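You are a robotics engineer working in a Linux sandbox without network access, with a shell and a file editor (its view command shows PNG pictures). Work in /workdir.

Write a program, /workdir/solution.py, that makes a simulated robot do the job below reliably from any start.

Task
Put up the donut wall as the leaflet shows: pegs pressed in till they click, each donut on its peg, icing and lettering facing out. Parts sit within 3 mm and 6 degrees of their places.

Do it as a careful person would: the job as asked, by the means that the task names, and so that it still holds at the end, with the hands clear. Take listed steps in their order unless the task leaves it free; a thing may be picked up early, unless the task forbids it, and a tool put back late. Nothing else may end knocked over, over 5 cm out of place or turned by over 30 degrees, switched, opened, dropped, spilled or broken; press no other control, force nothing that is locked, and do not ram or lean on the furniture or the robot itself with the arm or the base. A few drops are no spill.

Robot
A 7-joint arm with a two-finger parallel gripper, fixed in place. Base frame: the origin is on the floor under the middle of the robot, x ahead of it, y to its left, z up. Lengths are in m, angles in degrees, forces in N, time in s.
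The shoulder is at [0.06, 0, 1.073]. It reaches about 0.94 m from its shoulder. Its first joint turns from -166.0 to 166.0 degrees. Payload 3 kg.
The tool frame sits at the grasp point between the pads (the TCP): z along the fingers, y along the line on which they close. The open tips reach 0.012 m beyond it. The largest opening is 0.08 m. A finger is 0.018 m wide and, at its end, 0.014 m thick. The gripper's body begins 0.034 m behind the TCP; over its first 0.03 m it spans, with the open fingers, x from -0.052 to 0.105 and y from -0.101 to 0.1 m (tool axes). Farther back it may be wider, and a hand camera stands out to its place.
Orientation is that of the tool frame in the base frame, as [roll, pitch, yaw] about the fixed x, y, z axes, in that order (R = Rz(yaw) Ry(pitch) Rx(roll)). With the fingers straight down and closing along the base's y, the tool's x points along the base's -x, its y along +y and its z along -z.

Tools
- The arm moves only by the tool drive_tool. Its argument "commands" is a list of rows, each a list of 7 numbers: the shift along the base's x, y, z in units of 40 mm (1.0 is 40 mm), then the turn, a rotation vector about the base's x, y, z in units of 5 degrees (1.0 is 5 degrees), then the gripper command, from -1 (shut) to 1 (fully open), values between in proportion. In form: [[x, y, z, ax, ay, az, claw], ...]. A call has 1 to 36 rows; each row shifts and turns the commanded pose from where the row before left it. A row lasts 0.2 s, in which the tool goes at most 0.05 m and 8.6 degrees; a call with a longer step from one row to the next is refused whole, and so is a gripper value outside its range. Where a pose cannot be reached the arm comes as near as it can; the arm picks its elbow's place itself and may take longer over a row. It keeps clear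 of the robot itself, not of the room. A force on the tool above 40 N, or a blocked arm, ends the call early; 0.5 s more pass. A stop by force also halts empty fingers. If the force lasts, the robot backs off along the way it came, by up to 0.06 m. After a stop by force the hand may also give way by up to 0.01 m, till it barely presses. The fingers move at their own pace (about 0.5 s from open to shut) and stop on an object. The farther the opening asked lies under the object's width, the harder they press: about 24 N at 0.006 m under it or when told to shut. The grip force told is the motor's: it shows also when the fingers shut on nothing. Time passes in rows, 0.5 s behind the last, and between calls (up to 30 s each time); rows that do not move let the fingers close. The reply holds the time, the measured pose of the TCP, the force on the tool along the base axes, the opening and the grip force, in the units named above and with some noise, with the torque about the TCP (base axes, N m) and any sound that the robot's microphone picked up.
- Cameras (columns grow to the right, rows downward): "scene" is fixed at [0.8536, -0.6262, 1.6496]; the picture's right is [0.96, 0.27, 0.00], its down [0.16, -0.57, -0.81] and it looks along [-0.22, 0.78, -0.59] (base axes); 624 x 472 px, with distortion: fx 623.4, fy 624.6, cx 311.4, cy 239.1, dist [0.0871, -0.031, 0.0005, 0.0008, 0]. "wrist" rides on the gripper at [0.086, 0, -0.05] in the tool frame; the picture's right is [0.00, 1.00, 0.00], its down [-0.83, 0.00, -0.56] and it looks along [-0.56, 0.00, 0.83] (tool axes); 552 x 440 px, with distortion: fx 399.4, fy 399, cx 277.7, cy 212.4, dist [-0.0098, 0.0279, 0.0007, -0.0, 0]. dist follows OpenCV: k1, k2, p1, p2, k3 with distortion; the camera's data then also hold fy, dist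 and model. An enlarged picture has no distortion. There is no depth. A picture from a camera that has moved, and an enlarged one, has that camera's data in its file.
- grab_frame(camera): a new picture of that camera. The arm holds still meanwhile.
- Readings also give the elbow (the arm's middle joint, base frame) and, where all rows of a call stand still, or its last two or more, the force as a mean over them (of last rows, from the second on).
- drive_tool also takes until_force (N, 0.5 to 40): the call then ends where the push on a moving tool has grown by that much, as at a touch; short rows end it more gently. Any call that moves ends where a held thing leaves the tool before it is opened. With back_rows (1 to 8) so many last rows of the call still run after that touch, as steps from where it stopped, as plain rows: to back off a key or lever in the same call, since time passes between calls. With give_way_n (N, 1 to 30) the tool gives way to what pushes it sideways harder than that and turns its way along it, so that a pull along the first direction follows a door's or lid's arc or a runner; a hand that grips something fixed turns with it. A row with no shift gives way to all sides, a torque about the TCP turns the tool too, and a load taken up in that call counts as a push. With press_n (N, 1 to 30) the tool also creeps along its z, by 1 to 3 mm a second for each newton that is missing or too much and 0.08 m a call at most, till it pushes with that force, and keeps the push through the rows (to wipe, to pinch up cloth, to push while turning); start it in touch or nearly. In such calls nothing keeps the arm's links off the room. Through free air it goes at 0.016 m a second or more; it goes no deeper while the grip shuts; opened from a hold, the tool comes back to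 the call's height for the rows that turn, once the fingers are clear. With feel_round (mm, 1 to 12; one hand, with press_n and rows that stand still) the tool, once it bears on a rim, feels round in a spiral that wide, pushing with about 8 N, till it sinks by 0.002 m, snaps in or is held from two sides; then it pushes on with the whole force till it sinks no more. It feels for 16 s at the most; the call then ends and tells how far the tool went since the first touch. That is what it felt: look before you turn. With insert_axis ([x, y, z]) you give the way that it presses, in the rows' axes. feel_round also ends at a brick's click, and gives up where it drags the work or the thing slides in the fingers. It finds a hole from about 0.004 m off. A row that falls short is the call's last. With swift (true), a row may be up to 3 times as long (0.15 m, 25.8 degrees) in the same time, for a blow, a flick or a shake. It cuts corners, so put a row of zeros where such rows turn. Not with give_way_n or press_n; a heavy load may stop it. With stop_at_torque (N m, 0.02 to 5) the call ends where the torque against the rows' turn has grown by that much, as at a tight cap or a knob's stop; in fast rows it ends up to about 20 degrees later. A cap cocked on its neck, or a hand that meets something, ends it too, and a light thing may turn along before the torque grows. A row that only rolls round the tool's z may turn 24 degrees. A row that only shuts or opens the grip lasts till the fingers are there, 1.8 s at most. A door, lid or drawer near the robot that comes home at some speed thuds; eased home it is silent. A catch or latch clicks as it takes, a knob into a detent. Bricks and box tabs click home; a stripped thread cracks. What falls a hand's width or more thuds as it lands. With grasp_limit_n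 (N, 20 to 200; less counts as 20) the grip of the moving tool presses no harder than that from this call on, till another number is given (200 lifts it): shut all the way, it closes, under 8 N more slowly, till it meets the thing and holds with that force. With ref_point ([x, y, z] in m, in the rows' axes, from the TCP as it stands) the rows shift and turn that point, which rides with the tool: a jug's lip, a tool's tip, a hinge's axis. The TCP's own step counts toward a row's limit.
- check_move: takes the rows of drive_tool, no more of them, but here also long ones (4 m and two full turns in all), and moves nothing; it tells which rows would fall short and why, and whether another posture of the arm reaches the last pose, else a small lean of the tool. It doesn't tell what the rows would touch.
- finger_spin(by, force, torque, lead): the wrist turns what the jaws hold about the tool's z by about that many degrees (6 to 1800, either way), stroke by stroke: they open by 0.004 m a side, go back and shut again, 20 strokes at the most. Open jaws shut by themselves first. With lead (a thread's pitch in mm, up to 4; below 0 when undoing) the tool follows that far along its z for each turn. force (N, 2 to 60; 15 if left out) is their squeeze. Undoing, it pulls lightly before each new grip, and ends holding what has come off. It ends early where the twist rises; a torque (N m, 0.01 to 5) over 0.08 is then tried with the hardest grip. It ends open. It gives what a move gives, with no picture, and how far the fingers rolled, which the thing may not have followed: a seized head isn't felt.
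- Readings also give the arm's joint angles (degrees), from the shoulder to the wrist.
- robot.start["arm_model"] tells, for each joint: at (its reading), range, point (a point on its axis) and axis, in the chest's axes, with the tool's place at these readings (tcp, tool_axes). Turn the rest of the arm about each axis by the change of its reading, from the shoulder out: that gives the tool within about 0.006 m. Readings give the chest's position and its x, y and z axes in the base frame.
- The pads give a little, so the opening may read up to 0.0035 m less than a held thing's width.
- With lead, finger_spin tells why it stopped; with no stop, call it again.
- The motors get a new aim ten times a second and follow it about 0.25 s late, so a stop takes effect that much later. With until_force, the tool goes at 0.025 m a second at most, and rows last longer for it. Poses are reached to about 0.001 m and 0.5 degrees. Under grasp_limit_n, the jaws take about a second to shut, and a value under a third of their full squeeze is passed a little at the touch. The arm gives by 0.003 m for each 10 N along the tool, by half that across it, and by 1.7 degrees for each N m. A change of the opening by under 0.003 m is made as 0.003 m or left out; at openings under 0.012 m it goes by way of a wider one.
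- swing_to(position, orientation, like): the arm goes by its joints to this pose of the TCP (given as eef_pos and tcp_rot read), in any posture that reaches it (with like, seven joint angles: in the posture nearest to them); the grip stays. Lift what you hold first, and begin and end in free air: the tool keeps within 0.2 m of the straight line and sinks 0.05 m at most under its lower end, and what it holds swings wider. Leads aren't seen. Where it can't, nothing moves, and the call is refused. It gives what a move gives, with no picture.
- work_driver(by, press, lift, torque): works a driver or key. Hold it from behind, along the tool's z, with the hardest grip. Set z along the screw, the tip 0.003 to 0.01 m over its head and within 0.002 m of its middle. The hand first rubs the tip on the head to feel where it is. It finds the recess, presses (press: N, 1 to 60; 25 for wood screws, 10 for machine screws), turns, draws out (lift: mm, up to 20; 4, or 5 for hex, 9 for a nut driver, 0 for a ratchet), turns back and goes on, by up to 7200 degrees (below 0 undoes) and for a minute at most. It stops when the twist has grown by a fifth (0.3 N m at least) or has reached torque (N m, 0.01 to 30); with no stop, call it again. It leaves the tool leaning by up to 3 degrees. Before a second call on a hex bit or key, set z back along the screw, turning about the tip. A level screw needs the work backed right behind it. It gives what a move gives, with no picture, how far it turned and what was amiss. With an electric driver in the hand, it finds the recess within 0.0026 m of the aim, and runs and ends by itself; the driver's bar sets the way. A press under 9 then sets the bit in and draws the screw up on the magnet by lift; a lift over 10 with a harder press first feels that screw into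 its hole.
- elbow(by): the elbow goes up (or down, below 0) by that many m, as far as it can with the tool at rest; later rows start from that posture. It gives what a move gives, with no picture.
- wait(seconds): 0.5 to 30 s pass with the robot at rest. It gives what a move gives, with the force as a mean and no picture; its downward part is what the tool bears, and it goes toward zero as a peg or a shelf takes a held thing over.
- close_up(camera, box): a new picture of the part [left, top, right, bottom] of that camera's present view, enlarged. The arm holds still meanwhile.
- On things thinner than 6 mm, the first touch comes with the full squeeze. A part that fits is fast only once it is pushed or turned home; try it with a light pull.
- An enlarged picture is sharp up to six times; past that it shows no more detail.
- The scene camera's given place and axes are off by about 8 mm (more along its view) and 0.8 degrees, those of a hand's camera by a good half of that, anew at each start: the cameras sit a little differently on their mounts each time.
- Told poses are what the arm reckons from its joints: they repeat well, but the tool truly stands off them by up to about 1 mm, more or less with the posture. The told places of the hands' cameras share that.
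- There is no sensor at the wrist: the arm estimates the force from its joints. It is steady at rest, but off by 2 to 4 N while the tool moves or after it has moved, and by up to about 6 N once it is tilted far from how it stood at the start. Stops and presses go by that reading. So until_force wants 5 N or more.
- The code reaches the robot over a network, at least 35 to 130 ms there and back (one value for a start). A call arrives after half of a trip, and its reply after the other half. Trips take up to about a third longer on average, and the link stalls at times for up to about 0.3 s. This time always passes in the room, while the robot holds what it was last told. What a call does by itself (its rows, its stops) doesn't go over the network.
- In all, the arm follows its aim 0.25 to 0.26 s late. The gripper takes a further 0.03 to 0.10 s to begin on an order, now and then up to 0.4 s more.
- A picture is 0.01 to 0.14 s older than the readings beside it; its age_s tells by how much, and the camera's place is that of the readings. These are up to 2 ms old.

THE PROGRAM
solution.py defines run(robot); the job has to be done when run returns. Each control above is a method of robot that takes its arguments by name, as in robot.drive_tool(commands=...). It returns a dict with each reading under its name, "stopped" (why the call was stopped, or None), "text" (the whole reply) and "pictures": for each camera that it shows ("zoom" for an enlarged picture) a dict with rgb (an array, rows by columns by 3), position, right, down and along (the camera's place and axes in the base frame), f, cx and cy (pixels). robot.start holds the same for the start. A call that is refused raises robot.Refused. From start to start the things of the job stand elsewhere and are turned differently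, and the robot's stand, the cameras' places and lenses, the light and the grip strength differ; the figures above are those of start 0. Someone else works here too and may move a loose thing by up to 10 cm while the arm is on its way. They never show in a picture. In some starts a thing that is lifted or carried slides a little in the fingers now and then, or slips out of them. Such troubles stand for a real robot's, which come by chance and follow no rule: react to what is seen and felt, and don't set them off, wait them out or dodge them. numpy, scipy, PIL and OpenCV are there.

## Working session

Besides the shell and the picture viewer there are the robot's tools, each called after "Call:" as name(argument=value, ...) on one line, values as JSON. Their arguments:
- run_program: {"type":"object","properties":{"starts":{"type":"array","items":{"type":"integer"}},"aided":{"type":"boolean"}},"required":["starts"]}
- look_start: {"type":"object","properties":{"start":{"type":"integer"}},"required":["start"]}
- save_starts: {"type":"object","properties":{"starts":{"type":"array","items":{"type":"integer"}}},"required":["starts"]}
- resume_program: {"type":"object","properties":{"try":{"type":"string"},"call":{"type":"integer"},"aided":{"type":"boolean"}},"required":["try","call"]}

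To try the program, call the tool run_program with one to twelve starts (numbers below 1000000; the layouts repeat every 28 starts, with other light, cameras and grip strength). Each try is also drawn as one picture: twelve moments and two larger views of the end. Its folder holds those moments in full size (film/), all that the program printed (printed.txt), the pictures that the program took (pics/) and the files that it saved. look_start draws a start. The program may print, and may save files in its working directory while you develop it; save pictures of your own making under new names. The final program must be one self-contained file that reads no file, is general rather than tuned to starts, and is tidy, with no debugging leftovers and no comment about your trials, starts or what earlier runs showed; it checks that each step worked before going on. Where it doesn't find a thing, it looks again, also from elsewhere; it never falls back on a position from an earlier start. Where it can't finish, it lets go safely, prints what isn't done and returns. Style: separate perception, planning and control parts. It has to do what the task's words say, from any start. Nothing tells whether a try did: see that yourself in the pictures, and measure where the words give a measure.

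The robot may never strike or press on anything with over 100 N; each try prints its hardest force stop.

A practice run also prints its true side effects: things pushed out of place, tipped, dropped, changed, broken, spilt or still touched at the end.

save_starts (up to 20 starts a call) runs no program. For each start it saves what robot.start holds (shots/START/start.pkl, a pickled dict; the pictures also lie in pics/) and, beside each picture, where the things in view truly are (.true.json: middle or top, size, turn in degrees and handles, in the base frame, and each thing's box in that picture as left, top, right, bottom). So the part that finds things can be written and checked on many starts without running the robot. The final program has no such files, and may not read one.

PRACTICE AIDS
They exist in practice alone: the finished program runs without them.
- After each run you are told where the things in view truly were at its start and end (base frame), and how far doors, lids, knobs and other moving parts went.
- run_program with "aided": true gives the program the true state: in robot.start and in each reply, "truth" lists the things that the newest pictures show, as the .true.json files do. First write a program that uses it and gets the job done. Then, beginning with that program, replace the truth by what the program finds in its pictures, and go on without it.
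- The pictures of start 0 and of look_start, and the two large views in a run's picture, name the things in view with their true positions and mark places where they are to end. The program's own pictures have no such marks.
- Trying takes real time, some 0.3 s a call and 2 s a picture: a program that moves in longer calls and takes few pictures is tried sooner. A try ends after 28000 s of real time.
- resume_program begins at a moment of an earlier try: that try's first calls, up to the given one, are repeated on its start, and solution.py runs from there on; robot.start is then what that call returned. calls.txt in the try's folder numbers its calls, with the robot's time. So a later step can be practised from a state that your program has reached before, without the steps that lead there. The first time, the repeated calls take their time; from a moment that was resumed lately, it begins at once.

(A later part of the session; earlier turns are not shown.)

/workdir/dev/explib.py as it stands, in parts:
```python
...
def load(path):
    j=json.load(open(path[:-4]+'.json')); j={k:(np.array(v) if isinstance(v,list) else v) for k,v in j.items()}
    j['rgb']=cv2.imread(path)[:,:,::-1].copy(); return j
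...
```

```bash
cd /workdir && sed -n 1,290p src/d2_job.py
```

```text
# ------------------------------------------------------------------------------------------------
# Control: looking and handling
# ------------------------------------------------------------------------------------------------
SURVEY = {"left": (-0.05, 0.30), "right": (-0.08, -0.27), "front": (-0.15, 0.0), "behind": (0.12, 0.16),
          "far left": (-0.08, 0.46), "far right": (-0.15, -0.40)}
SCREENS = ("foot", "board", "board holder", "leaflet", "letters")


class Bench:
    """The table and what is known to be on it; finds things, takes them and puts them down."""

    def __init__(self, robot):
        self.room = Room()
        self.arm = Arm(robot, self.room)
        self.foot = None

    def look(self, but=()):
        """A picture in which the big things that are known, but for those named, count as hiding the view."""
        picture = self.arm.look()
        picture.screens = [Box(box.frame, 2 * box.half + 0.006) for name in SCREENS if name not in but
                           for box in self.room.things.get(name, [])]
        return picture

    def begin(self, options, suits=lambda option: True):
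        """Goes to the beginning of the best option, and returns that option or None."""
        option = self.room.choose(options, self.arm.joints, suits)
        if option:
            self.arm.travel(option.joints)
        return option

    def view(self, target, azimuths, elevations, distance, but=()):
        """A picture of the target from the handiest of these directions, or None."""
        for further in (0, 0.06, 0.14):
            if self.begin(views(self.room, target, azimuths, elevations, distance + further)):
                return self.look(but)
        return None

    def close_views(self, target, distance, elevations=(62, 72, 50), but=()):
        """Pictures of the target, each from another side."""
        azimuths = heading(target - SHOULDER) + np.array([-45, 45, -20, 20, 0, -70, 70, -100, 100, -135, 135, 180])
        for _ in range(3):
            picture = len(azimuths) and self.view(target, azimuths, elevations, distance, but)
            if not picture:
                return
            yield picture
            askew = np.abs(np.sin(np.radians(azimuths - heading(target - picture.eye))))
            azimuths = azimuths[np.argsort(-askew)][:np.sum(askew > 0.6)]

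    def survey(self, first, but=(), everywhere=True):
        """Wide pictures of the table: of the parts named first, then of the others, then from other sides."""
        names = list(first) + [name for name in SURVEY if name not in first and everywhere]
        for side, distance in ((0, 0.52), (50, 0.42))[:1 + everywhere]:
            for name in names:
                target = carry(self.foot, (*SURVEY[name], 0))
                azimuths = heading(target - SHOULDER) + np.array([side, -side, side + 25, -side - 25])
                picture = self.view(target, azimuths, (78, 70, 62, 54), distance, but)
                if picture:
                    yield picture

    def on_table(self, thing):
        x, y, _ = carry(inverse(self.foot), place(thing))
        return -0.31 < x < 0.31 and -0.47 < y < 0.7

    def descend(self, tool, width):
        """Brings the open fingers round a thing; raises if they meet something on the way."""
        arm = self.arm
        arm.width = width
        arm.move(tool @ shift(0, 0, -0.03))
        if not arm.through([tool], 0.05, until_force=9):
            arm.move(arm.tool @ shift(0, 0, -0.04))
            raise Trouble("the fingers met something")
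        arm.arrive(tool)

    def hold(self, boxes, upright=False):
        """Notes that the things in these boxes are now in the hand."""
        back = inverse(self.arm.tool)
        self.arm.load, self.arm.up = [box.moved(back) for box in boxes], back[:3, 2] if upright else None

    def let_go(self, width, back):
        """Opens the fingers and draws the hand back along them."""
        self.arm.grip(width)
        self.arm.load, self.arm.up = [], None
        self.arm.move(self.arm.aim @ shift(0, 0, -back))

    def free_spot(self, radius):
        """A bare, handy part of the table with so much room round it."""
        spots = carry(self.foot, grid(np.r_[-0.24:-0.1:0.02], np.r_[-0.4:0.36:0.02], [0]))
        boxes = self.room.boxes(but=("table", "unseen"))
        for picture in self.survey(["front"]):
            best, lowest = None, np.inf
            for spot in spots[picture.shows(spots, rim=40)]:
                reach = np.linalg.norm((spot - SHOULDER)[:2])
                disc = spot + np.array([r * bearing(a) for r in np.arange(0, radius + 0.001, 0.01) for a in range(0, 360, 15)])
                _, warm, gold = picture.tones_at(disc)
                bare = np.sum((np.abs(warm - 17) < 8) & (np.abs(gold + 2) < 10)) / len(disc)
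                room = min(np.linalg.norm(np.maximum(np.abs(carry(inverse(b.frame), spot + 0.01 * Z)) - b.half, 0)) for b in boxes)
                cost = 10 * (1 - bare) + abs(reach - 0.52) - 3 * min(room - radius, 0.06)
                if bare > 0.97 and room > radius and 0.38 < reach < 0.72 and cost < lowest:
                    best, lowest = spot, cost
            if best is not None:
                return best
        raise Trouble("found no free spot on the table")

    def put_down(self, spot, hold, width):
        """Sets the held thing down with its frame's origin on the spot, turned as is handiest."""
        tools = [shift(spot) @ turn(Z, yaw) @ hold for yaw in range(0, 360, 20)]
        gaps = self.room.hand_gap(tools, width, self.arm.load, but=("table", "unseen"))
        option = self.begin([Option(20 * max(0.04 - gap, 0), [shift(0, 0, 0.06) @ tool, tool])
                             for tool, gap in zip(tools, gaps) if gap > 0.005])
        if not option:
            raise Trouble("found no way to put a thing down")
        self.arm.move(shift(0, 0, 0.012) @ option.tools[1])
        self.arm.through([option.tools[1]], 0.05, until_force=6)
        self.let_go(width, 0.06)
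        return option.tools[1] @ inverse(hold)


# ------------------------------------------------------------------------------------------------
# Control: the job
# ------------------------------------------------------------------------------------------------
class Job(Bench):
    """The leaflet's steps. Each raises Trouble if it did not work, and can then be tried again."""

    def __init__(self, robot):
        super().__init__(robot)
        self.board = self.sign = self.peg_holder = None
        self.empty_holes = list(range(6))
        self.standing_pegs, self.loose_donuts = [], []

    @property
    def seat(self):
        """Where the board stands in the foot."""
        return self.foot @ shift(SLOT_X, 0, FOOT[2] - SLOT[2])

    # The foot ------------------------------------------------------------------------------------
    def find_the_foot(self):
        arm = self.arm
        arm.move(shift(0, 0, max(1.15 - place(arm.tool)[2], 0)) @ arm.tool)
        for distance, azimuth in itertools.product((0.62, 0.48), (40, 5, 75, -25, 105, -55)):
            picture = self.view(SHOULDER * (1, 1, 0) + distance * bearing(azimuth) + TABLE_Z * Z, [azimuth], [74, 66], 0.58)
            self.foot = picture and find_foot(picture)
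            if self.foot is not None:
                arm.gain = white_balance([picture], self.foot)
                self.room.furnish(self.foot)
                self.first_picture = picture
                return
        raise Trouble("the marble foot was not found")

    def calibrate_camera(self):
        pictures, ahead = [self.first_picture], heading(self.foot[:, 0])
        target = carry(self.foot, FOOT[2] * Z)
        for azimuths, elevations, distance, roll in (((0,), (60, 52), 0.32, 0), ((-90, -65), (62, 70, 80), 0.28, 0),
                                                     ((0,), (70, 62, 54), 0.30, 180), ((90, 65), (62, 70, 80), 0.28, 0)):
            options = [Option(0.2 * (i + j) + 0.01 * abs(twist), [viewpoint(target, ahead + azimuth, elevation, distance, roll + twist)])
                       for i, azimuth in enumerate(azimuths) for j, elevation in enumerate(elevations) for twist in (0, -30, 30)]
            if self.begin([option for option in options if self.room.hand_gap(option.tools, 0.08)[0] > 0.02]):
                pictures.append(self.look(but=["foot"]))
        foot, mount, support = calibrate(pictures, self.foot)
        if support < 0.75 or len(pictures) < 3:
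            self.find_the_foot()
            raise Trouble("the camera could not be calibrated on the foot")
        self.arm.mount, self.arm.gain = mount, white_balance(pictures, foot)
        self.note_foot(foot)

    def note_foot(self, foot):
        self.foot = standing(*place(foot)[:2], heading(foot[:, 0]))
        self.room.things["foot"] = [Box.on(self.foot, FOOT)]

    # The board -----------------------------------------------------------------------------------
    def find_the_board(self):
        for picture in self.survey(["left"], but=["board", "board holder"]):
            board = find_board(picture)
            if board is not None:
                self.note_board(board)
                self.room.things["unseen"] = [Box.between(np.eye(4), (-2, -2, 0), (2, 2, TABLE_Z + 0.06))]
                return
        raise Trouble("the board was not found")

    def note_board(self, board):
        self.board = board
        self.room.things.update({"board": board_boxes(board), "board holder": [Box.on(board @ shift(0, 0, -0.008), BOARD_HOLDER)]})

    def board_grasps(self):
        return grasps(self.room, self.board, BOARD_HOLDS, 0.05, 0.06, 0.05)

    def board_way(self, hold):
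        """The options for bringing the board so held into the slot, by either corner."""
        return [Option(0, [self.seat @ stage @ hold for stage in [shift(0, 0, 0.03) @ corner_first(side)[0], np.eye(4)]], side)
                for side in (1, -1)]

    def take_board(self):
        arm = self.arm
        picture = self.view(carry(self.board, 0.12 * Z), heading(self.board[:, 0]) + np.array([0, -25, 25, -45, 45]),
                            (50, 60), 0.36, but=["board", "board holder"])
        board = picture and find_board(picture)
        if board is None:
            self.find_the_board()
            raise Trouble("the board is not where it was")
        self.note_board(board)
        later = self.room.supposing(board=[])
        option = self.begin(self.board_grasps(), lambda option: later.choose(self.board_way(option.hold), None))
        if not option:
            raise Trouble("the board is out of reach")
        self.look()
        self.descend(option.tools[1], 0.05)
        arm.grip(0)
        if abs(arm.opening - BOARD[0]) > 0.004:
            self.let_go(0.05, 0.06)
            raise Trouble("the fingers missed the board")
        hold = inverse(board) @ arm.tool
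        self.hold(self.room.things.pop("board"), upright=True)
        self.look()
        arm.move(shift(0, 0, 0.05) @ arm.aim, speed=0.08)
        return hold

    def put_up_board(self):
        arm = self.arm
        hold = self.take_board()
        option = self.begin(self.board_way(hold))
        picture = self.look(but=["foot"])
        picture.screens += [Box(arm.tool @ box.frame, 2 * box.half + 0.004) for box in arm.load]
        foot, support, _ = fit([picture], foot_outline, self.foot, [0.003, 0.003, 0.001, 0, 0, 0.3], 0.005)
        print("foot refit", support, place(inverse(self.foot) @ foot) * 1000)
        stages = [self.seat @ stage @ hold for stage in corner_first(option.hold)]
        arm.arrive(stages[0])
        for stage in stages[1:]:
            if not arm.through([stage], 0.02, until_force=14):
                break
        else:
            arm.through([shift(0, 0, -0.005) @ self.seat @ hold], 0.02, until_force=8)
        miss = place(inverse(self.seat) @ arm.tool @ inverse(hold))
        print("board miss", miss * 1000)
        if miss[2] > 0.008:
            raise Trouble("the board did not go into the slot")
        self.let_go(0.05, 0.06)
        self.board = self.seat
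        self.room.things["board"] = board_boxes(self.seat)

    # The sign ------------------------------------------------------------------------------------
    def find_the_sign(self, everywhere=True):
        """Finds the sign and which way it faces. Returns whether that worked."""
        for sign in itertools.chain([self.sign], map(find_sign, self.survey(["left", "behind", "front"], everywhere=everywhere))):
            if sign is None or not self.on_table(sign):
                continue
            self.note_sign(sign)
            across = heading(sign[:, 0]) + (180 if sign[:2, 0] @ (place(sign) - SHOULDER)[:2] < 0 else 0)
            for sides in ([0, 180, 30, -30, 150, -150], [180, 45, -45, 135, -135]):
                picture = self.view(carry(sign, 0.02 * Z), across + np.array(sides), (55, 65, 42), 0.22)
                close = picture and find_sign(picture)
                facing = None if close is None else lettering(picture, close)
                if facing is not None:
                    self.note_sign(facing)
                    return True
        self.note_sign(None)
        return False

    def note_sign(self, sign):
        self.sign = sign
        self.room.things["sign"] = [] if sign is None else [Box.on(sign, SIGN)]

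    def sign_way(self, hold):
        place_on_tab = self.seat @ shift(0, 0, BOARD[2])
        return [Option(0, [shift(0, 0, rise) @ place_on_tab @ hold for rise in (0.04, 0)])]

    def sign_grasp(self, room):
        """The grasp that takes the sign straight to its tab in that room, or None."""
        return room.choose(grasps(room, self.sign, SIGN_HOLDS, 0.05, 0.06, 0.05), self.arm.joints,
                           lambda option: room.choose(self.sign_way(option.hold), None))

    def take_sign(self, option):
        """Returns the hold in which the sign ends up."""
        arm = self.arm
        arm.travel(option.joints)
        sign, support, _ = fit([self.look()], sign_outline, self.sign, [0.003, 0.003, 0, 0, 0, 1], 0.005)
        print("sign refit", support, place(inverse(self.sign) @ sign) * 1000)
        if support < 0.5:
            raise Trouble("the sign is not where it was")
        skew = (heading(option.hold[:, 1]) + 90) % 180 - 90
        self.descend(sign @ option.hold, 0.05 if abs(skew) < 1 else 0.075)
        arm.grip(0, grasp_limit_n=200)
        if abs(arm.opening - SIGN[0]) > 0.004:
            self.let_go(0.075, 0.06)
            raise Trouble("the fingers missed the sign")
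        pivot = shift(place(option.hold))
        sign = sign @ pivot @ turn(Z, skew) @ inverse(pivot)
        hold = inverse(sign) @ arm.tool
        self.note_sign(None)
        self.hold([Box.on(sign, SIGN)], upright=True)
        self.look()
        arm.move(shift(0, 0, 0.05) @ arm.aim, speed=0.1)
```

```bash
cd /workdir && sed -n 291,540p src/d2_job.py
```

```text
        return hold

    def fetch_sign(self):
        """Brings the sign to a handier spot, if it can be reached at all."""
        if not self.room.choose(grasps(self.room, self.sign, SIGN_FETCHES, 0.075, 0.06, 0.05), None):
            return
        spot = self.free_spot(0.07)
        hold = self.take_sign(self.room.choose(grasps(self.room, self.sign, SIGN_FETCHES, 0.075, 0.06, 0.05), self.arm.joints))
        self.note_sign(self.put_down(spot, hold, 0.05))

    def ready_sign(self):
        """Fetches the sign beforehand if the board, once it is up, would be in the way."""
        if self.find_the_sign(everywhere=False) and not self.sign_grasp(self.room.supposing(board=board_boxes(self.seat))):
            self.fetch_sign()

    def put_up_sign(self):
        arm = self.arm
        if not self.find_the_sign():
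            raise Trouble("the sign was not found")
        option = self.sign_grasp(self.room)
        if not option:
            self.fetch_sign()
            raise Trouble("the sign is out of reach")
        hold = self.take_sign(option)
        above, seated = self.begin(self.sign_way(hold)).tools
        self.look()
        arm.arrive(shift(0, 0, TAB[2] + 0.005) @ seated)
        arm.through([shift(0, 0, -0.004) @ seated], 0.02, until_force=7)
        miss = place(inverse(self.seat) @ arm.tool @ inverse(hold)) - BOARD[2] * Z
        print("sign miss", miss * 1000)
        if miss[2] > 0.006:
            arm.press(8, -Z, feel=3)
            miss = place(inverse(self.seat) @ arm.tool @ inverse(hold)) - BOARD[2] * Z
            print("sign miss after feel", miss * 1000)
        self.let_go(0.05, 0.06)
        self.room.things["board"].append(Box.on(self.seat @ shift(0, 0, BOARD[2]), SIGN))

    def check_wall(self):
        """Measures how the board stands."""
        picture = self.view(carry(self.seat, 0.13 * Z), heading(self.foot[:, 0]) + np.array([0, 15, -15]), (50, 58, 42), 0.34,
                            but=["board", "foot"])
        picture.screens += self.room.things["board"][2:]
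        board, support, _ = fit([picture], board_outline, self.seat, [0.0003, 0.001, 0, 0, 2, 0.2], 0.008)
        print("wall", support, *(part.round(4) for part in difference(np.eye(4), inverse(self.seat) @ board)))
        self.board = board

    # The pegs ------------------------------------------------------------------------------------
    def find_the_pegs(self):
        for holder in itertools.chain([self.peg_holder], map(find_peg_holder, self.survey(["left", "front"]))):
            if holder is None or not self.on_table(holder):
                continue
            for picture in itertools.islice(self.close_views(carry(holder, 0.03 * Z), 0.25), 2):
                close = find_peg_holder(picture)
                if close is not None:
                    seats = [close @ shift(seat) for seat in PEG_SEATS]
                    self.peg_holder = close
                    self.note_pegs([seat for seat in seats if shows_peg(picture, seat) is not False])
                    return
        raise Trouble("the pegs were not found")

    def note_pegs(self, pegs):
        self.standing_pegs = pegs
        self.room.things["pegs"] = [Box.on(self.peg_holder, PEG_HOLDER)] + [peg_box(peg) for peg in pegs]
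        self.room.things["unseen"] = [Box.between(np.eye(4), (-2, -2, 0), (2, 2, TABLE_Z + 0.022))]

    def take_peg(self):
        arm = self.arm
        if not self.standing_pegs:
            self.find_the_pegs()
        options = []
        for peg in self.standing_pegs:
            in_the_way = 8 * carry(inverse(self.foot), place(peg))[1]
            options += [option._replace(cost=option.cost + in_the_way, hold=(peg, option.hold))
                        for option in grasps(self.room, peg, PEG_HOLDS, 0.03, 0.055, 0.03)]
        option = self.begin(options)
        if not option:
            raise Trouble("no peg is within reach")
        guess, hold = option.hold
        peg = fit_peg([self.look()], guess)
        if peg is None:
            self.standing_pegs = []
            raise Trouble("the peg is not where it was")
        peg = shift(place(peg) - place(guess)) @ guess
        self.descend(peg @ hold, 0.03)
        arm.grip(0)
        if abs(arm.opening - 2 * PEG_RADIUS) > 0.004:
            self.let_go(0.03, 0.06)
            self.standing_pegs = []
            raise Trouble("the fingers missed the peg")
        self.note_pegs([other for other in self.standing_pegs if other is not guess])
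        self.hold([peg_box(peg)])
        hold = upright_hold(inverse(peg) @ arm.tool)
        self.look()
        arm.move(shift(0, 0, 0.02) @ arm.aim, speed=0.04)
        arm.move(shift(0, 0, 0.045) @ arm.aim)
        return hold

    def press_peg(self, index):
        arm = self.arm
        hold = self.take_peg()
        lean = turn(Y, ROCK / 2)
        if not self.begin([Option(0, [on_wall(self.seat @ lean, index, PEG_BODY + out) @ hold for out in (0.06, 0)])]):
            raise Trouble("the hole is out of reach")
        picture = self.look(but=["board"])
        picture.screens += [Box(arm.tool @ box.frame, 2 * box.half + 0.004) for box in arm.load]
        board, support, _ = fit([picture], lambda eye: np.concatenate([board_outline(eye), holes_outline(self.empty_holes)]),
                                self.board, [0.002, 0.002, 0.002, 0.3, 1.5, 0.4], 0.006)
        print("board seen", support, (place(inverse(self.seat) @ board) * 1000).round(1), difference(np.eye(4), inverse(self.seat) @ board)[1].round(1))
        hole = pose(on_wall(self.seat @ lean, index, 0)[:3, :3], place(on_wall(board, index, 0)))
        near, touching, home = (hole @ shift(0, 0, PEG_BODY + out) @ hold for out in (PEG_TENON + 0.008, PEG_TENON, 0))
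        arm.arrive(near, point=(0, 0, 0.043))
        arm.clicked = False
        arm.through([touching], 0.02)
        axis = -hole[:3, 2]
        arm.press(8, axis, feel=3)
        for newtons in (10, 13):
            if not arm.clicked:
                arm.press(newtons, axis)
        print("peg", index, arm.clicked, (place(inverse(home) @ arm.tool) * 1000).round(1))
        arm.through([shift(-0.002 * axis) @ arm.tool], 0.02)
        self.let_go(0.03, 0.08)
        self.look()
        self.empty_holes.remove(index)
        self.room.things.setdefault("hung", []).append(peg_box(on_wall(self.seat, index, PEG_BODY)))

    # The donuts ----------------------------------------------------------------------------------
    def note_donuts(self, picture):
        """Takes in the loose donuts that the picture shows, and forgets those that it shows to be gone."""
        seen = [(colour, donut) for colour, donut in find_donuts(picture) if self.on_table(donut)]
        kept = [(colour, donut) for colour, donut in self.loose_donuts
                if all(apart(donut, other)[0] > 0.035 for _, other in seen)
                and not (picture.shows(carry(donut, grid([-0.03, 0.03], [-0.03, 0.03], [0]))).all() and face_of(picture, donut) != colour)]
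        self.loose_donuts = seen + kept
        self.room.things["donuts"] = [box for _, donut in self.loose_donuts for box in donut_boxes(donut)]
        return seen

    def find_a_donut(self, colour):
        """A loose donut of this colour as two close pictures show it, and one of the pictures."""
        surveys = self.survey(["right", "front"])
        for _ in range(20):
            known = [donut for icing, donut in self.loose_donuts if icing == colour]
            if not known:
                picture = next(surveys, None)
                if picture is None:
                    break
                self.note_donuts(picture)
                continue
            guess = min(known, key=lambda donut: apart(donut, shift(SHOULDER))[0])
            pictures = []
            for picture in itertools.islice(self.close_views(place(guess), 0.16, (48, 58, 38, 68)), 2):
                near = [donut for icing, donut in self.note_donuts(picture) if icing == colour and apart(donut, guess)[0] < 0.012]
                if not near:
                    break
                pictures.append(picture)
                guess = near[0]
            else:
                donut, support = fit_donut(pictures, guess, colour)
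                print("donut", colour, support, place(donut).round(4), np.degrees(np.arccos(donut[2, 2])).round(1))
                if support > 0.4:
                    return along_axis(Z if donut[2, 2] > np.cos(np.radians(4.5)) else donut[:3, 2], place(donut)), pictures[0]
        raise Trouble(f"no {colour} donut was found")

    def donut_grasps(self, donut, picture, holds):
        """Grasps of the donut; those that bring a fingertip down on anything but bare table cost more."""
        others = [box for _, other in self.loose_donuts if apart(other, donut)[0] > 0.02 for box in donut_boxes(other)]
        options = []
        for option in grasps(self.room.supposing(donuts=others), donut, holds, 0.07, 0.06, 0.06):
            tips = carry(option.tools[1], grid([-0.011, 0, 0.011], [-0.052, -0.04, -0.03, 0.03, 0.04, 0.052], [0.012]))
            _, warm, _ = picture.tones_at(tips * (1, 1, 0) + (TABLE_Z + 0.007) * Z)
            on_slate = tips[:, 2].min() < TABLE_Z + 0.008 and donut[2, 2] > 0.999
            options.append(option._replace(cost=option.cost + 12 * on_slate * np.mean(warm < 8)))
        return options

    def take_donut(self, colour, donut, option):
        arm = self.arm
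        arm.travel(option.joints)
        picture = self.look()
        again, support = fit_donut([picture], donut, colour)
        if support < 0.4 or apart(again, donut)[0] > 0.005 or face_of(picture, again) != colour:
            self.note_donuts(picture)
            raise Trouble("the donut is not where it was")
        self.descend(option.tools[1], 0.07)
        arm.grip(0.058)
        arm.grip(0.049)
        self.loose_donuts = [(icing, other) for icing, other in self.loose_donuts if apart(other, donut)[0] > 0.02]
        self.room.things["donuts"] = [box for _, other in self.loose_donuts for box in donut_boxes(other)]
        self.hold(donut_boxes(donut))
        hold = upright_hold(inverse(donut) @ arm.tool)
        self.look()
        arm.move(shift(0, 0, 0.06) @ arm.aim, speed=0.1)
        return hold

    def donut_way(self, index, hold):
        tools = [on_wall(self.board, index, out, 0.001) @ hold for out in (0.085, DONUT_STANDOFF)]
        return [Option(0, tools)] if self.room.hand_gap(tools, 0.064).min() > 0.002 else []

    def hang_donut(self, index):
        arm, colour = self.arm, ICINGS[index]
        donut, picture = self.find_a_donut(colour)
        options = self.donut_grasps(donut, picture, DONUT_HOLDS)
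        option = self.room.choose(options, arm.joints, lambda option: self.room.choose(self.donut_way(index, upright_hold(option.hold)), None))
        if not option:
            spot = self.free_spot(0.045)
            option = self.room.choose(options, arm.joints)
            if option:
                hold = self.take_donut(colour, donut, option)
                self.loose_donuts.append((colour, self.put_down(spot + 0.0115 * Z, hold, 0.07)))
            raise Trouble("the donut is out of reach")
        hold = self.take_donut(colour, donut, option)
        before, near, home = (on_wall(self.board, index, out, 0.001) @ hold for out in (0.085, 0.058, DONUT_STANDOFF))
        if not self.begin([Option(0, [before, home])]):
            raise Trouble("the peg is out of reach")
        print("donut hold", hold[:3, 2].round(2), (place(inverse(hold)) * 1000).round(1))
        self.look()
        arm.arrive(near)
        arm.arrive(home, speed=0.04)
        arm.arrive(shift(0, 0, -0.0015) @ home, speed=0.02)
        self.look()
        self.let_go(0.064, 0.08)
        self.look()
        self.room.things["hung"] += donut_boxes(on_wall(self.board, index, DONUT_STANDOFF))

    # The whole -----------------------------------------------------------------------------------
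    def attempt(self, step, *arguments):
        for tries_left in range(5, -1, -1):
            try:
                return step(*arguments)
            except Trouble as trouble:
                print(f"{step.__name__}{arguments}: {trouble}")
                if isinstance(trouble, Dropped):
                    self.arm.rest(2)
                    self.arm.robot.grab_frame(camera="scene")
                    self.look()
                if not tries_left or self.arm.load:
                    raise

    def do(self):
        for step in (self.find_the_foot, self.find_the_board, self.calibrate_camera, self.ready_sign, self.put_up_board,
                     self.put_up_sign, self.check_wall):
            self.attempt(step)
        for index in (0, 1, 2, 5, 4, 3):
            self.attempt(self.press_peg, index)
        self.check_wall()
        for index in range(6):
            self.attempt(self.hang_donut, index)
        self.check_wall()
```

View /workdir/start0/pics/000_scene.png

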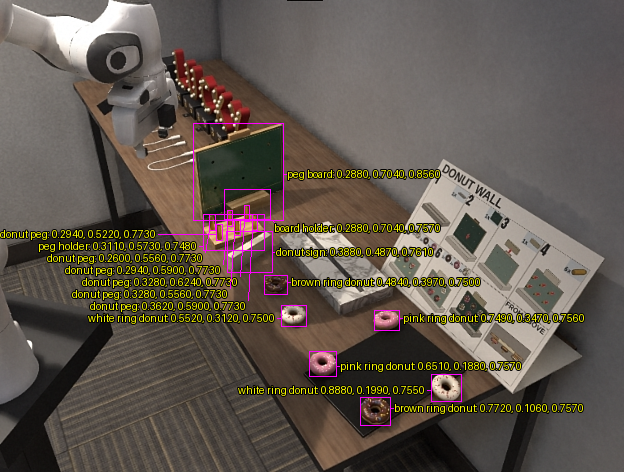

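```bash
cd /workdir && ls -t runs | head -30; R=$(ls -t runs | grep start37 | head -1); echo $R; python - <<E
import json
i=json.load(open('runs/$R/index.json'))
print(len(i)); print([ (k,x['tag']) for k,x in enumerate(i)][-12:])
for t in i[-1]['truth']: print(t)
E
cat dev/t36.py dev/t37.py dev/x1.py
```

```text
020_start33
019_start34
019_start31
019_start32
019_start28
019_start29
019_start30
019_start33
019_start35
019_start37
019_start36
018_start12
017_start12
016_start12
015_start21
015_start20
015_start19
015_start18
015_start17
015_start15
015_start14
015_start13
015_start12
015_start11
015_start10
014_start8
014_start5
015_start22
013_start4
013_start7
019_start37
22
[(10, 'ready_sign>find_the_sign>view'), (11, 'ready_sign>find_the_sign>view'), (12, 'put_up_board>take_board>view'), (13, 'put_up_board>take_board'), (14, 'put_up_board>take_board'), (15, 'put_up_board'), (16, 'put_up_sign>find_the_sign>view'), (17, 'put_up_sign>find_the_sign>view'), (18, 'put_up_sign>find_the_sign>view'), (19, 'put_up_sign>find_the_sign>view'), (20, 'put_up_sign>find_the_sign>view'), (21, 'put_up_sign>find_the_sign>view')]
{'name': 'peg board', 'centre': [0.556, 0.534, 0.856], 'size': [0.26, 0.216, 0.012], 'yaw': -45.0, 'tilt': 90, 'foot_top_z': [0.748, 0.964]}
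{'name': 'donut sign', 'centre': [0.525, 0.76, 0.761], 'size': [0.13, 0.02, 0.042], 'yaw': -48.0, 'tilt': 0, 'foot_top_z': [0.74, 0.782]}
{'name': 'pink ring donut', 'centre': [0.724, 0.136, 0.756], 'size': [0.054, 0.054, 0.021], 'yaw': 18.0, 'tilt': 17, 'foot_top_z': [0.736, 0.777]}
{'name': 'brown ring donut', 'centre': [0.451, 0.3, 0.75], 'size': [0.054, 0.054, 0.021], 'yaw': -32.0, 'tilt': 0, 'foot_top_z': [0.74, 0.761]}
{'name': 'white ring donut', 'centre': [0.425, 0.398, 0.75], 'size': [0.054, 0.054, 0.021], 'yaw': -132.0, 'tilt': 0, 'foot_top_z': [0.74, 0.761]}
{'name': 'white ring donut', 'centre': [0.585, 0.222, 0.757], 'size': [0.054, 0.054, 0.021], 'yaw': 33.0, 'tilt': 0, 'foot_top_z': [0.747, 0.768]}
{'name': 'pink ring donut', 'centre': [0.523, 0.368, 0.75], 'size': [0.054, 0.054, 0.021], 'yaw': -92.0, 'tilt': 0, 'foot_top_z': [0.74, 0.761]}
{'name': 'brown ring donut', 'centre': [0.695, 0.276, 0.757], 'size': [0.054, 0.054, 0.021], 'yaw': 120.0, 'tilt': 0, 'foot_top_z': [0.747, 0.768]}
{'name': 'donut peg', 'centre': [0.279, 0.493, 0.773], 'size': [0.012, 0.012, 0.051], 'yaw': -43.0, 'tilt': 0, 'foot_top_z': [0.747, 0.798]}
{'name': 'donut peg', 'centre': [0.312, 0.527, 0.773], 'size': [0.012, 0.012, 0.051], 'yaw': -43.0, 'tilt': 0, 'foot_top_z': [0.747, 0.798]}
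{'name': 'donut peg', 'centre': [0.344, 0.562, 0.773], 'size': [0.012, 0.012, 0.051], 'yaw': -43.0, 'tilt': 0, 'foot_top_z': [0.747, 0.798]}
{'name': 'donut peg', 'centre': [0.313, 0.46, 0.773], 'size': [0.012, 0.012, 0.051], 'yaw': -43.0, 'tilt': 0, 'foot_top_z': [0.747, 0.798]}
{'name': 'donut peg', 'centre': [0.346, 0.494, 0.773], 'size': [0.012, 0.012, 0.051], 'yaw': -43.0, 'tilt': 0, 'foot_top_z': [0.747, 0.798]}
{'name': 'donut peg', 'centre': [0.379, 0.529, 0.773], 'size': [0.012, 0.012, 0.051], 'yaw': -43.0, 'tilt': 0, 'foot_top_z': [0.747, 0.798]}
{'name': 'marble foot', 'centre': [0.559, 0.537, 0.756], 'size': [0.29, 0.14, 0.032], 'yaw': -45.0, 'tilt': 0, 'foot_top_z': [0.74, 0.772]}
{'name': 'board holder', 'centre': [0.181, 0.733, 0.757], 'size': [0.08, 0.12, 0.035], 'yaw': -44.0, 'tilt': 0, 'foot_top_z': [0.74, 0.775]}
exec(open('/workdir/dev/lib.py').read())
def tr(i,name): return [t for t in i['truth'] if name in t['name']]
ims=[];E=[]
for r in sorted(glob.glob('runs/019*')):
    I=shots(r); foot=np.array(json.load(open(r+'/state.json'))['foot']); seat=foot@shift(SLOT_X,0,0.008); sign=[Box.on(seat@shift(0,0,BOARD[2]),SIGN)]
    i=I[-1]
    if not i['tag'].startswith('check_wall'): continue
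    p=pic_of(i).behind(sign,0.004); pegs=[peg_box(on_wall(seat,k)) for k in range(6)]
    b=fit_wall(p.behind(pegs+[b for k in range(6) for b in donut_boxes(on_wall(seat,k,0.0165,0.003))]),seat)
    im=None
    for k in range(6):
        home=on_wall(b,k,DONUT_STANDOFF,DONUT_SAG)
        D=[t for t in tr(i,'ring') if apart(shift(t['centre']),home)[0]<0.015]; G=[t for t in tr(i,'donut peg') if apart(shift(t['centre']),home)[0]<0.015]
        if not D or not G: continue
        q=p.behind([Box.between(on_wall(b,k),(-.006,-.006,.024),(.006,.006,.042))]+[x for m in range(6) if m!=k for x in donut_boxes(on_wall(b,m,0.0165,0.003))],0.001)
        d,sup,_=fit([q],lambda e:donut_outline(e,ICINGS[k]),home,[0.0004,0.001,0.005,6,3,0],0.006,float(sys.argv[1]))
        im=draw(q,lambda e:donut_outline(e,ICINGS[k]),d,im,k=2)
        df=difference(np.eye(4),inverse(home)@d); ts=(np.array(D[0]['centre'])-G[0]['centre'])@home[:3,:3]*1000; ty=(D[0]['yaw']-heading(seat[:,1])+90)%180-90
        E.append((df[0][2]*1000-ts[2],df[1][0]-ty,k))
        print(r[-2:],k,ICINGS[k][:5],'%.2f'%sup,'out %.1f true %.1f'%(df[0][2]*1000,ts[2]),'yaw %.1f true %.1f'%(df[1][0],ty),'pitch %.1f'%df[1][1],D[0]['tilt'],'sag',ts[0].round(1),'peg',(G[0]['yaw']-heading(seat[:,1])+45)%90//1-45,G[0]['tilt'])
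    if r[-2:] in('30','32'): ims.append(im[100:600,200:900])
print(np.mean(E,0),np.std(E,0)); save('dev/a.png',tile(ims,2))
exec(open('/workdir/dev/lib.py').read())
for r in sys.argv[1:]:
    I=shots(r); foot=np.array(json.load(open(r+'/state.json'))['foot']); seat=foot@shift(SLOT_X,0,0.008); last=None; S={}
    for j,i in enumerate(I):
        for t in i['truth']:
            if t['centre'][2]>0.8 and 'donut peg' in t['name']:
                k=min(range(6),key=lambda k:apart(on_wall(seat,k,0.0165),shift(t['centre']))[0])
                if apart(on_wall(seat,k,0.0165),shift(t['centre']))[0]<0.01: S[k]=t['tilt']
            if t['name']=='peg board' and apart(seat,shift(t['centre']))[0]<0.12: S['b']=t['tilt']
        s=' '.join('%3s'%S.get(k,'-') for k in [0,1,2,3,4,5,'b'])
        if s!=last: print(r[-2:],j,i['n'],s,i['tag'],round(i['opening'],3))
        last=s
def run(robot):
    robot=Spy(robot); job=Job(robot); robot.arm=arm=job.arm
    np.set_printoptions(precision=4,suppress=True)
    foot=np.array(FOOT_); job.foot=foot; job.room.furnish(foot); job.room.things['unseen']=[]; job.room.things['board']=board_boxes(job.seat)
    arm.width=0.03; hold=upright_hold(PEG_HOLDS[0][1]); seat=job.seat; ax=seat[:3,0]
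    def tell(t):
        arm.look(); print(t,[(p['centre'],p['tilt']) for p in robot.things('donut peg') if p['centre'][2]>0.85],[(p['centre'],p['tilt']) for p in robot.things('peg board')],arm.force,arm.clicked,arm.tool[:3,3]); arm.clicked=False
    tell('start')
    for k in (2,1):
        home=on_wall(seat,k,PEG_BODY,0.002)@hold
        arm.move(home@shift(0,0,-0.05)); arm.grip(0); tell('before push')
        arm.move(home@shift(0,0,-0.026)); arm.through([home@shift(0,0,-0.012)],0.02,until_force=9); tell('pushed')
        arm.move(home@shift(0,0,-0.05)); tell('after push')
        arm.grip(0.03); arm.move(home); arm.grip(0); tell('gripped')
        arm.move(shift(0,0,-0.003)@home); tell('down 3'); arm.grip(0.03); tell('released')
        arm.move(home); arm.grip(0); arm.move(shift(0,0,0.003)@home); tell('up 3'); arm.grip(0.03); tell('released')
        arm.move(home); arm.grip(0); arm.through([home@shift(0,0,-0.004)],0.01,until_force=5); tell('pulled'); arm.grip(0.03)
        arm.move(home@shift(0,0,-0.07)); tell('released')
```

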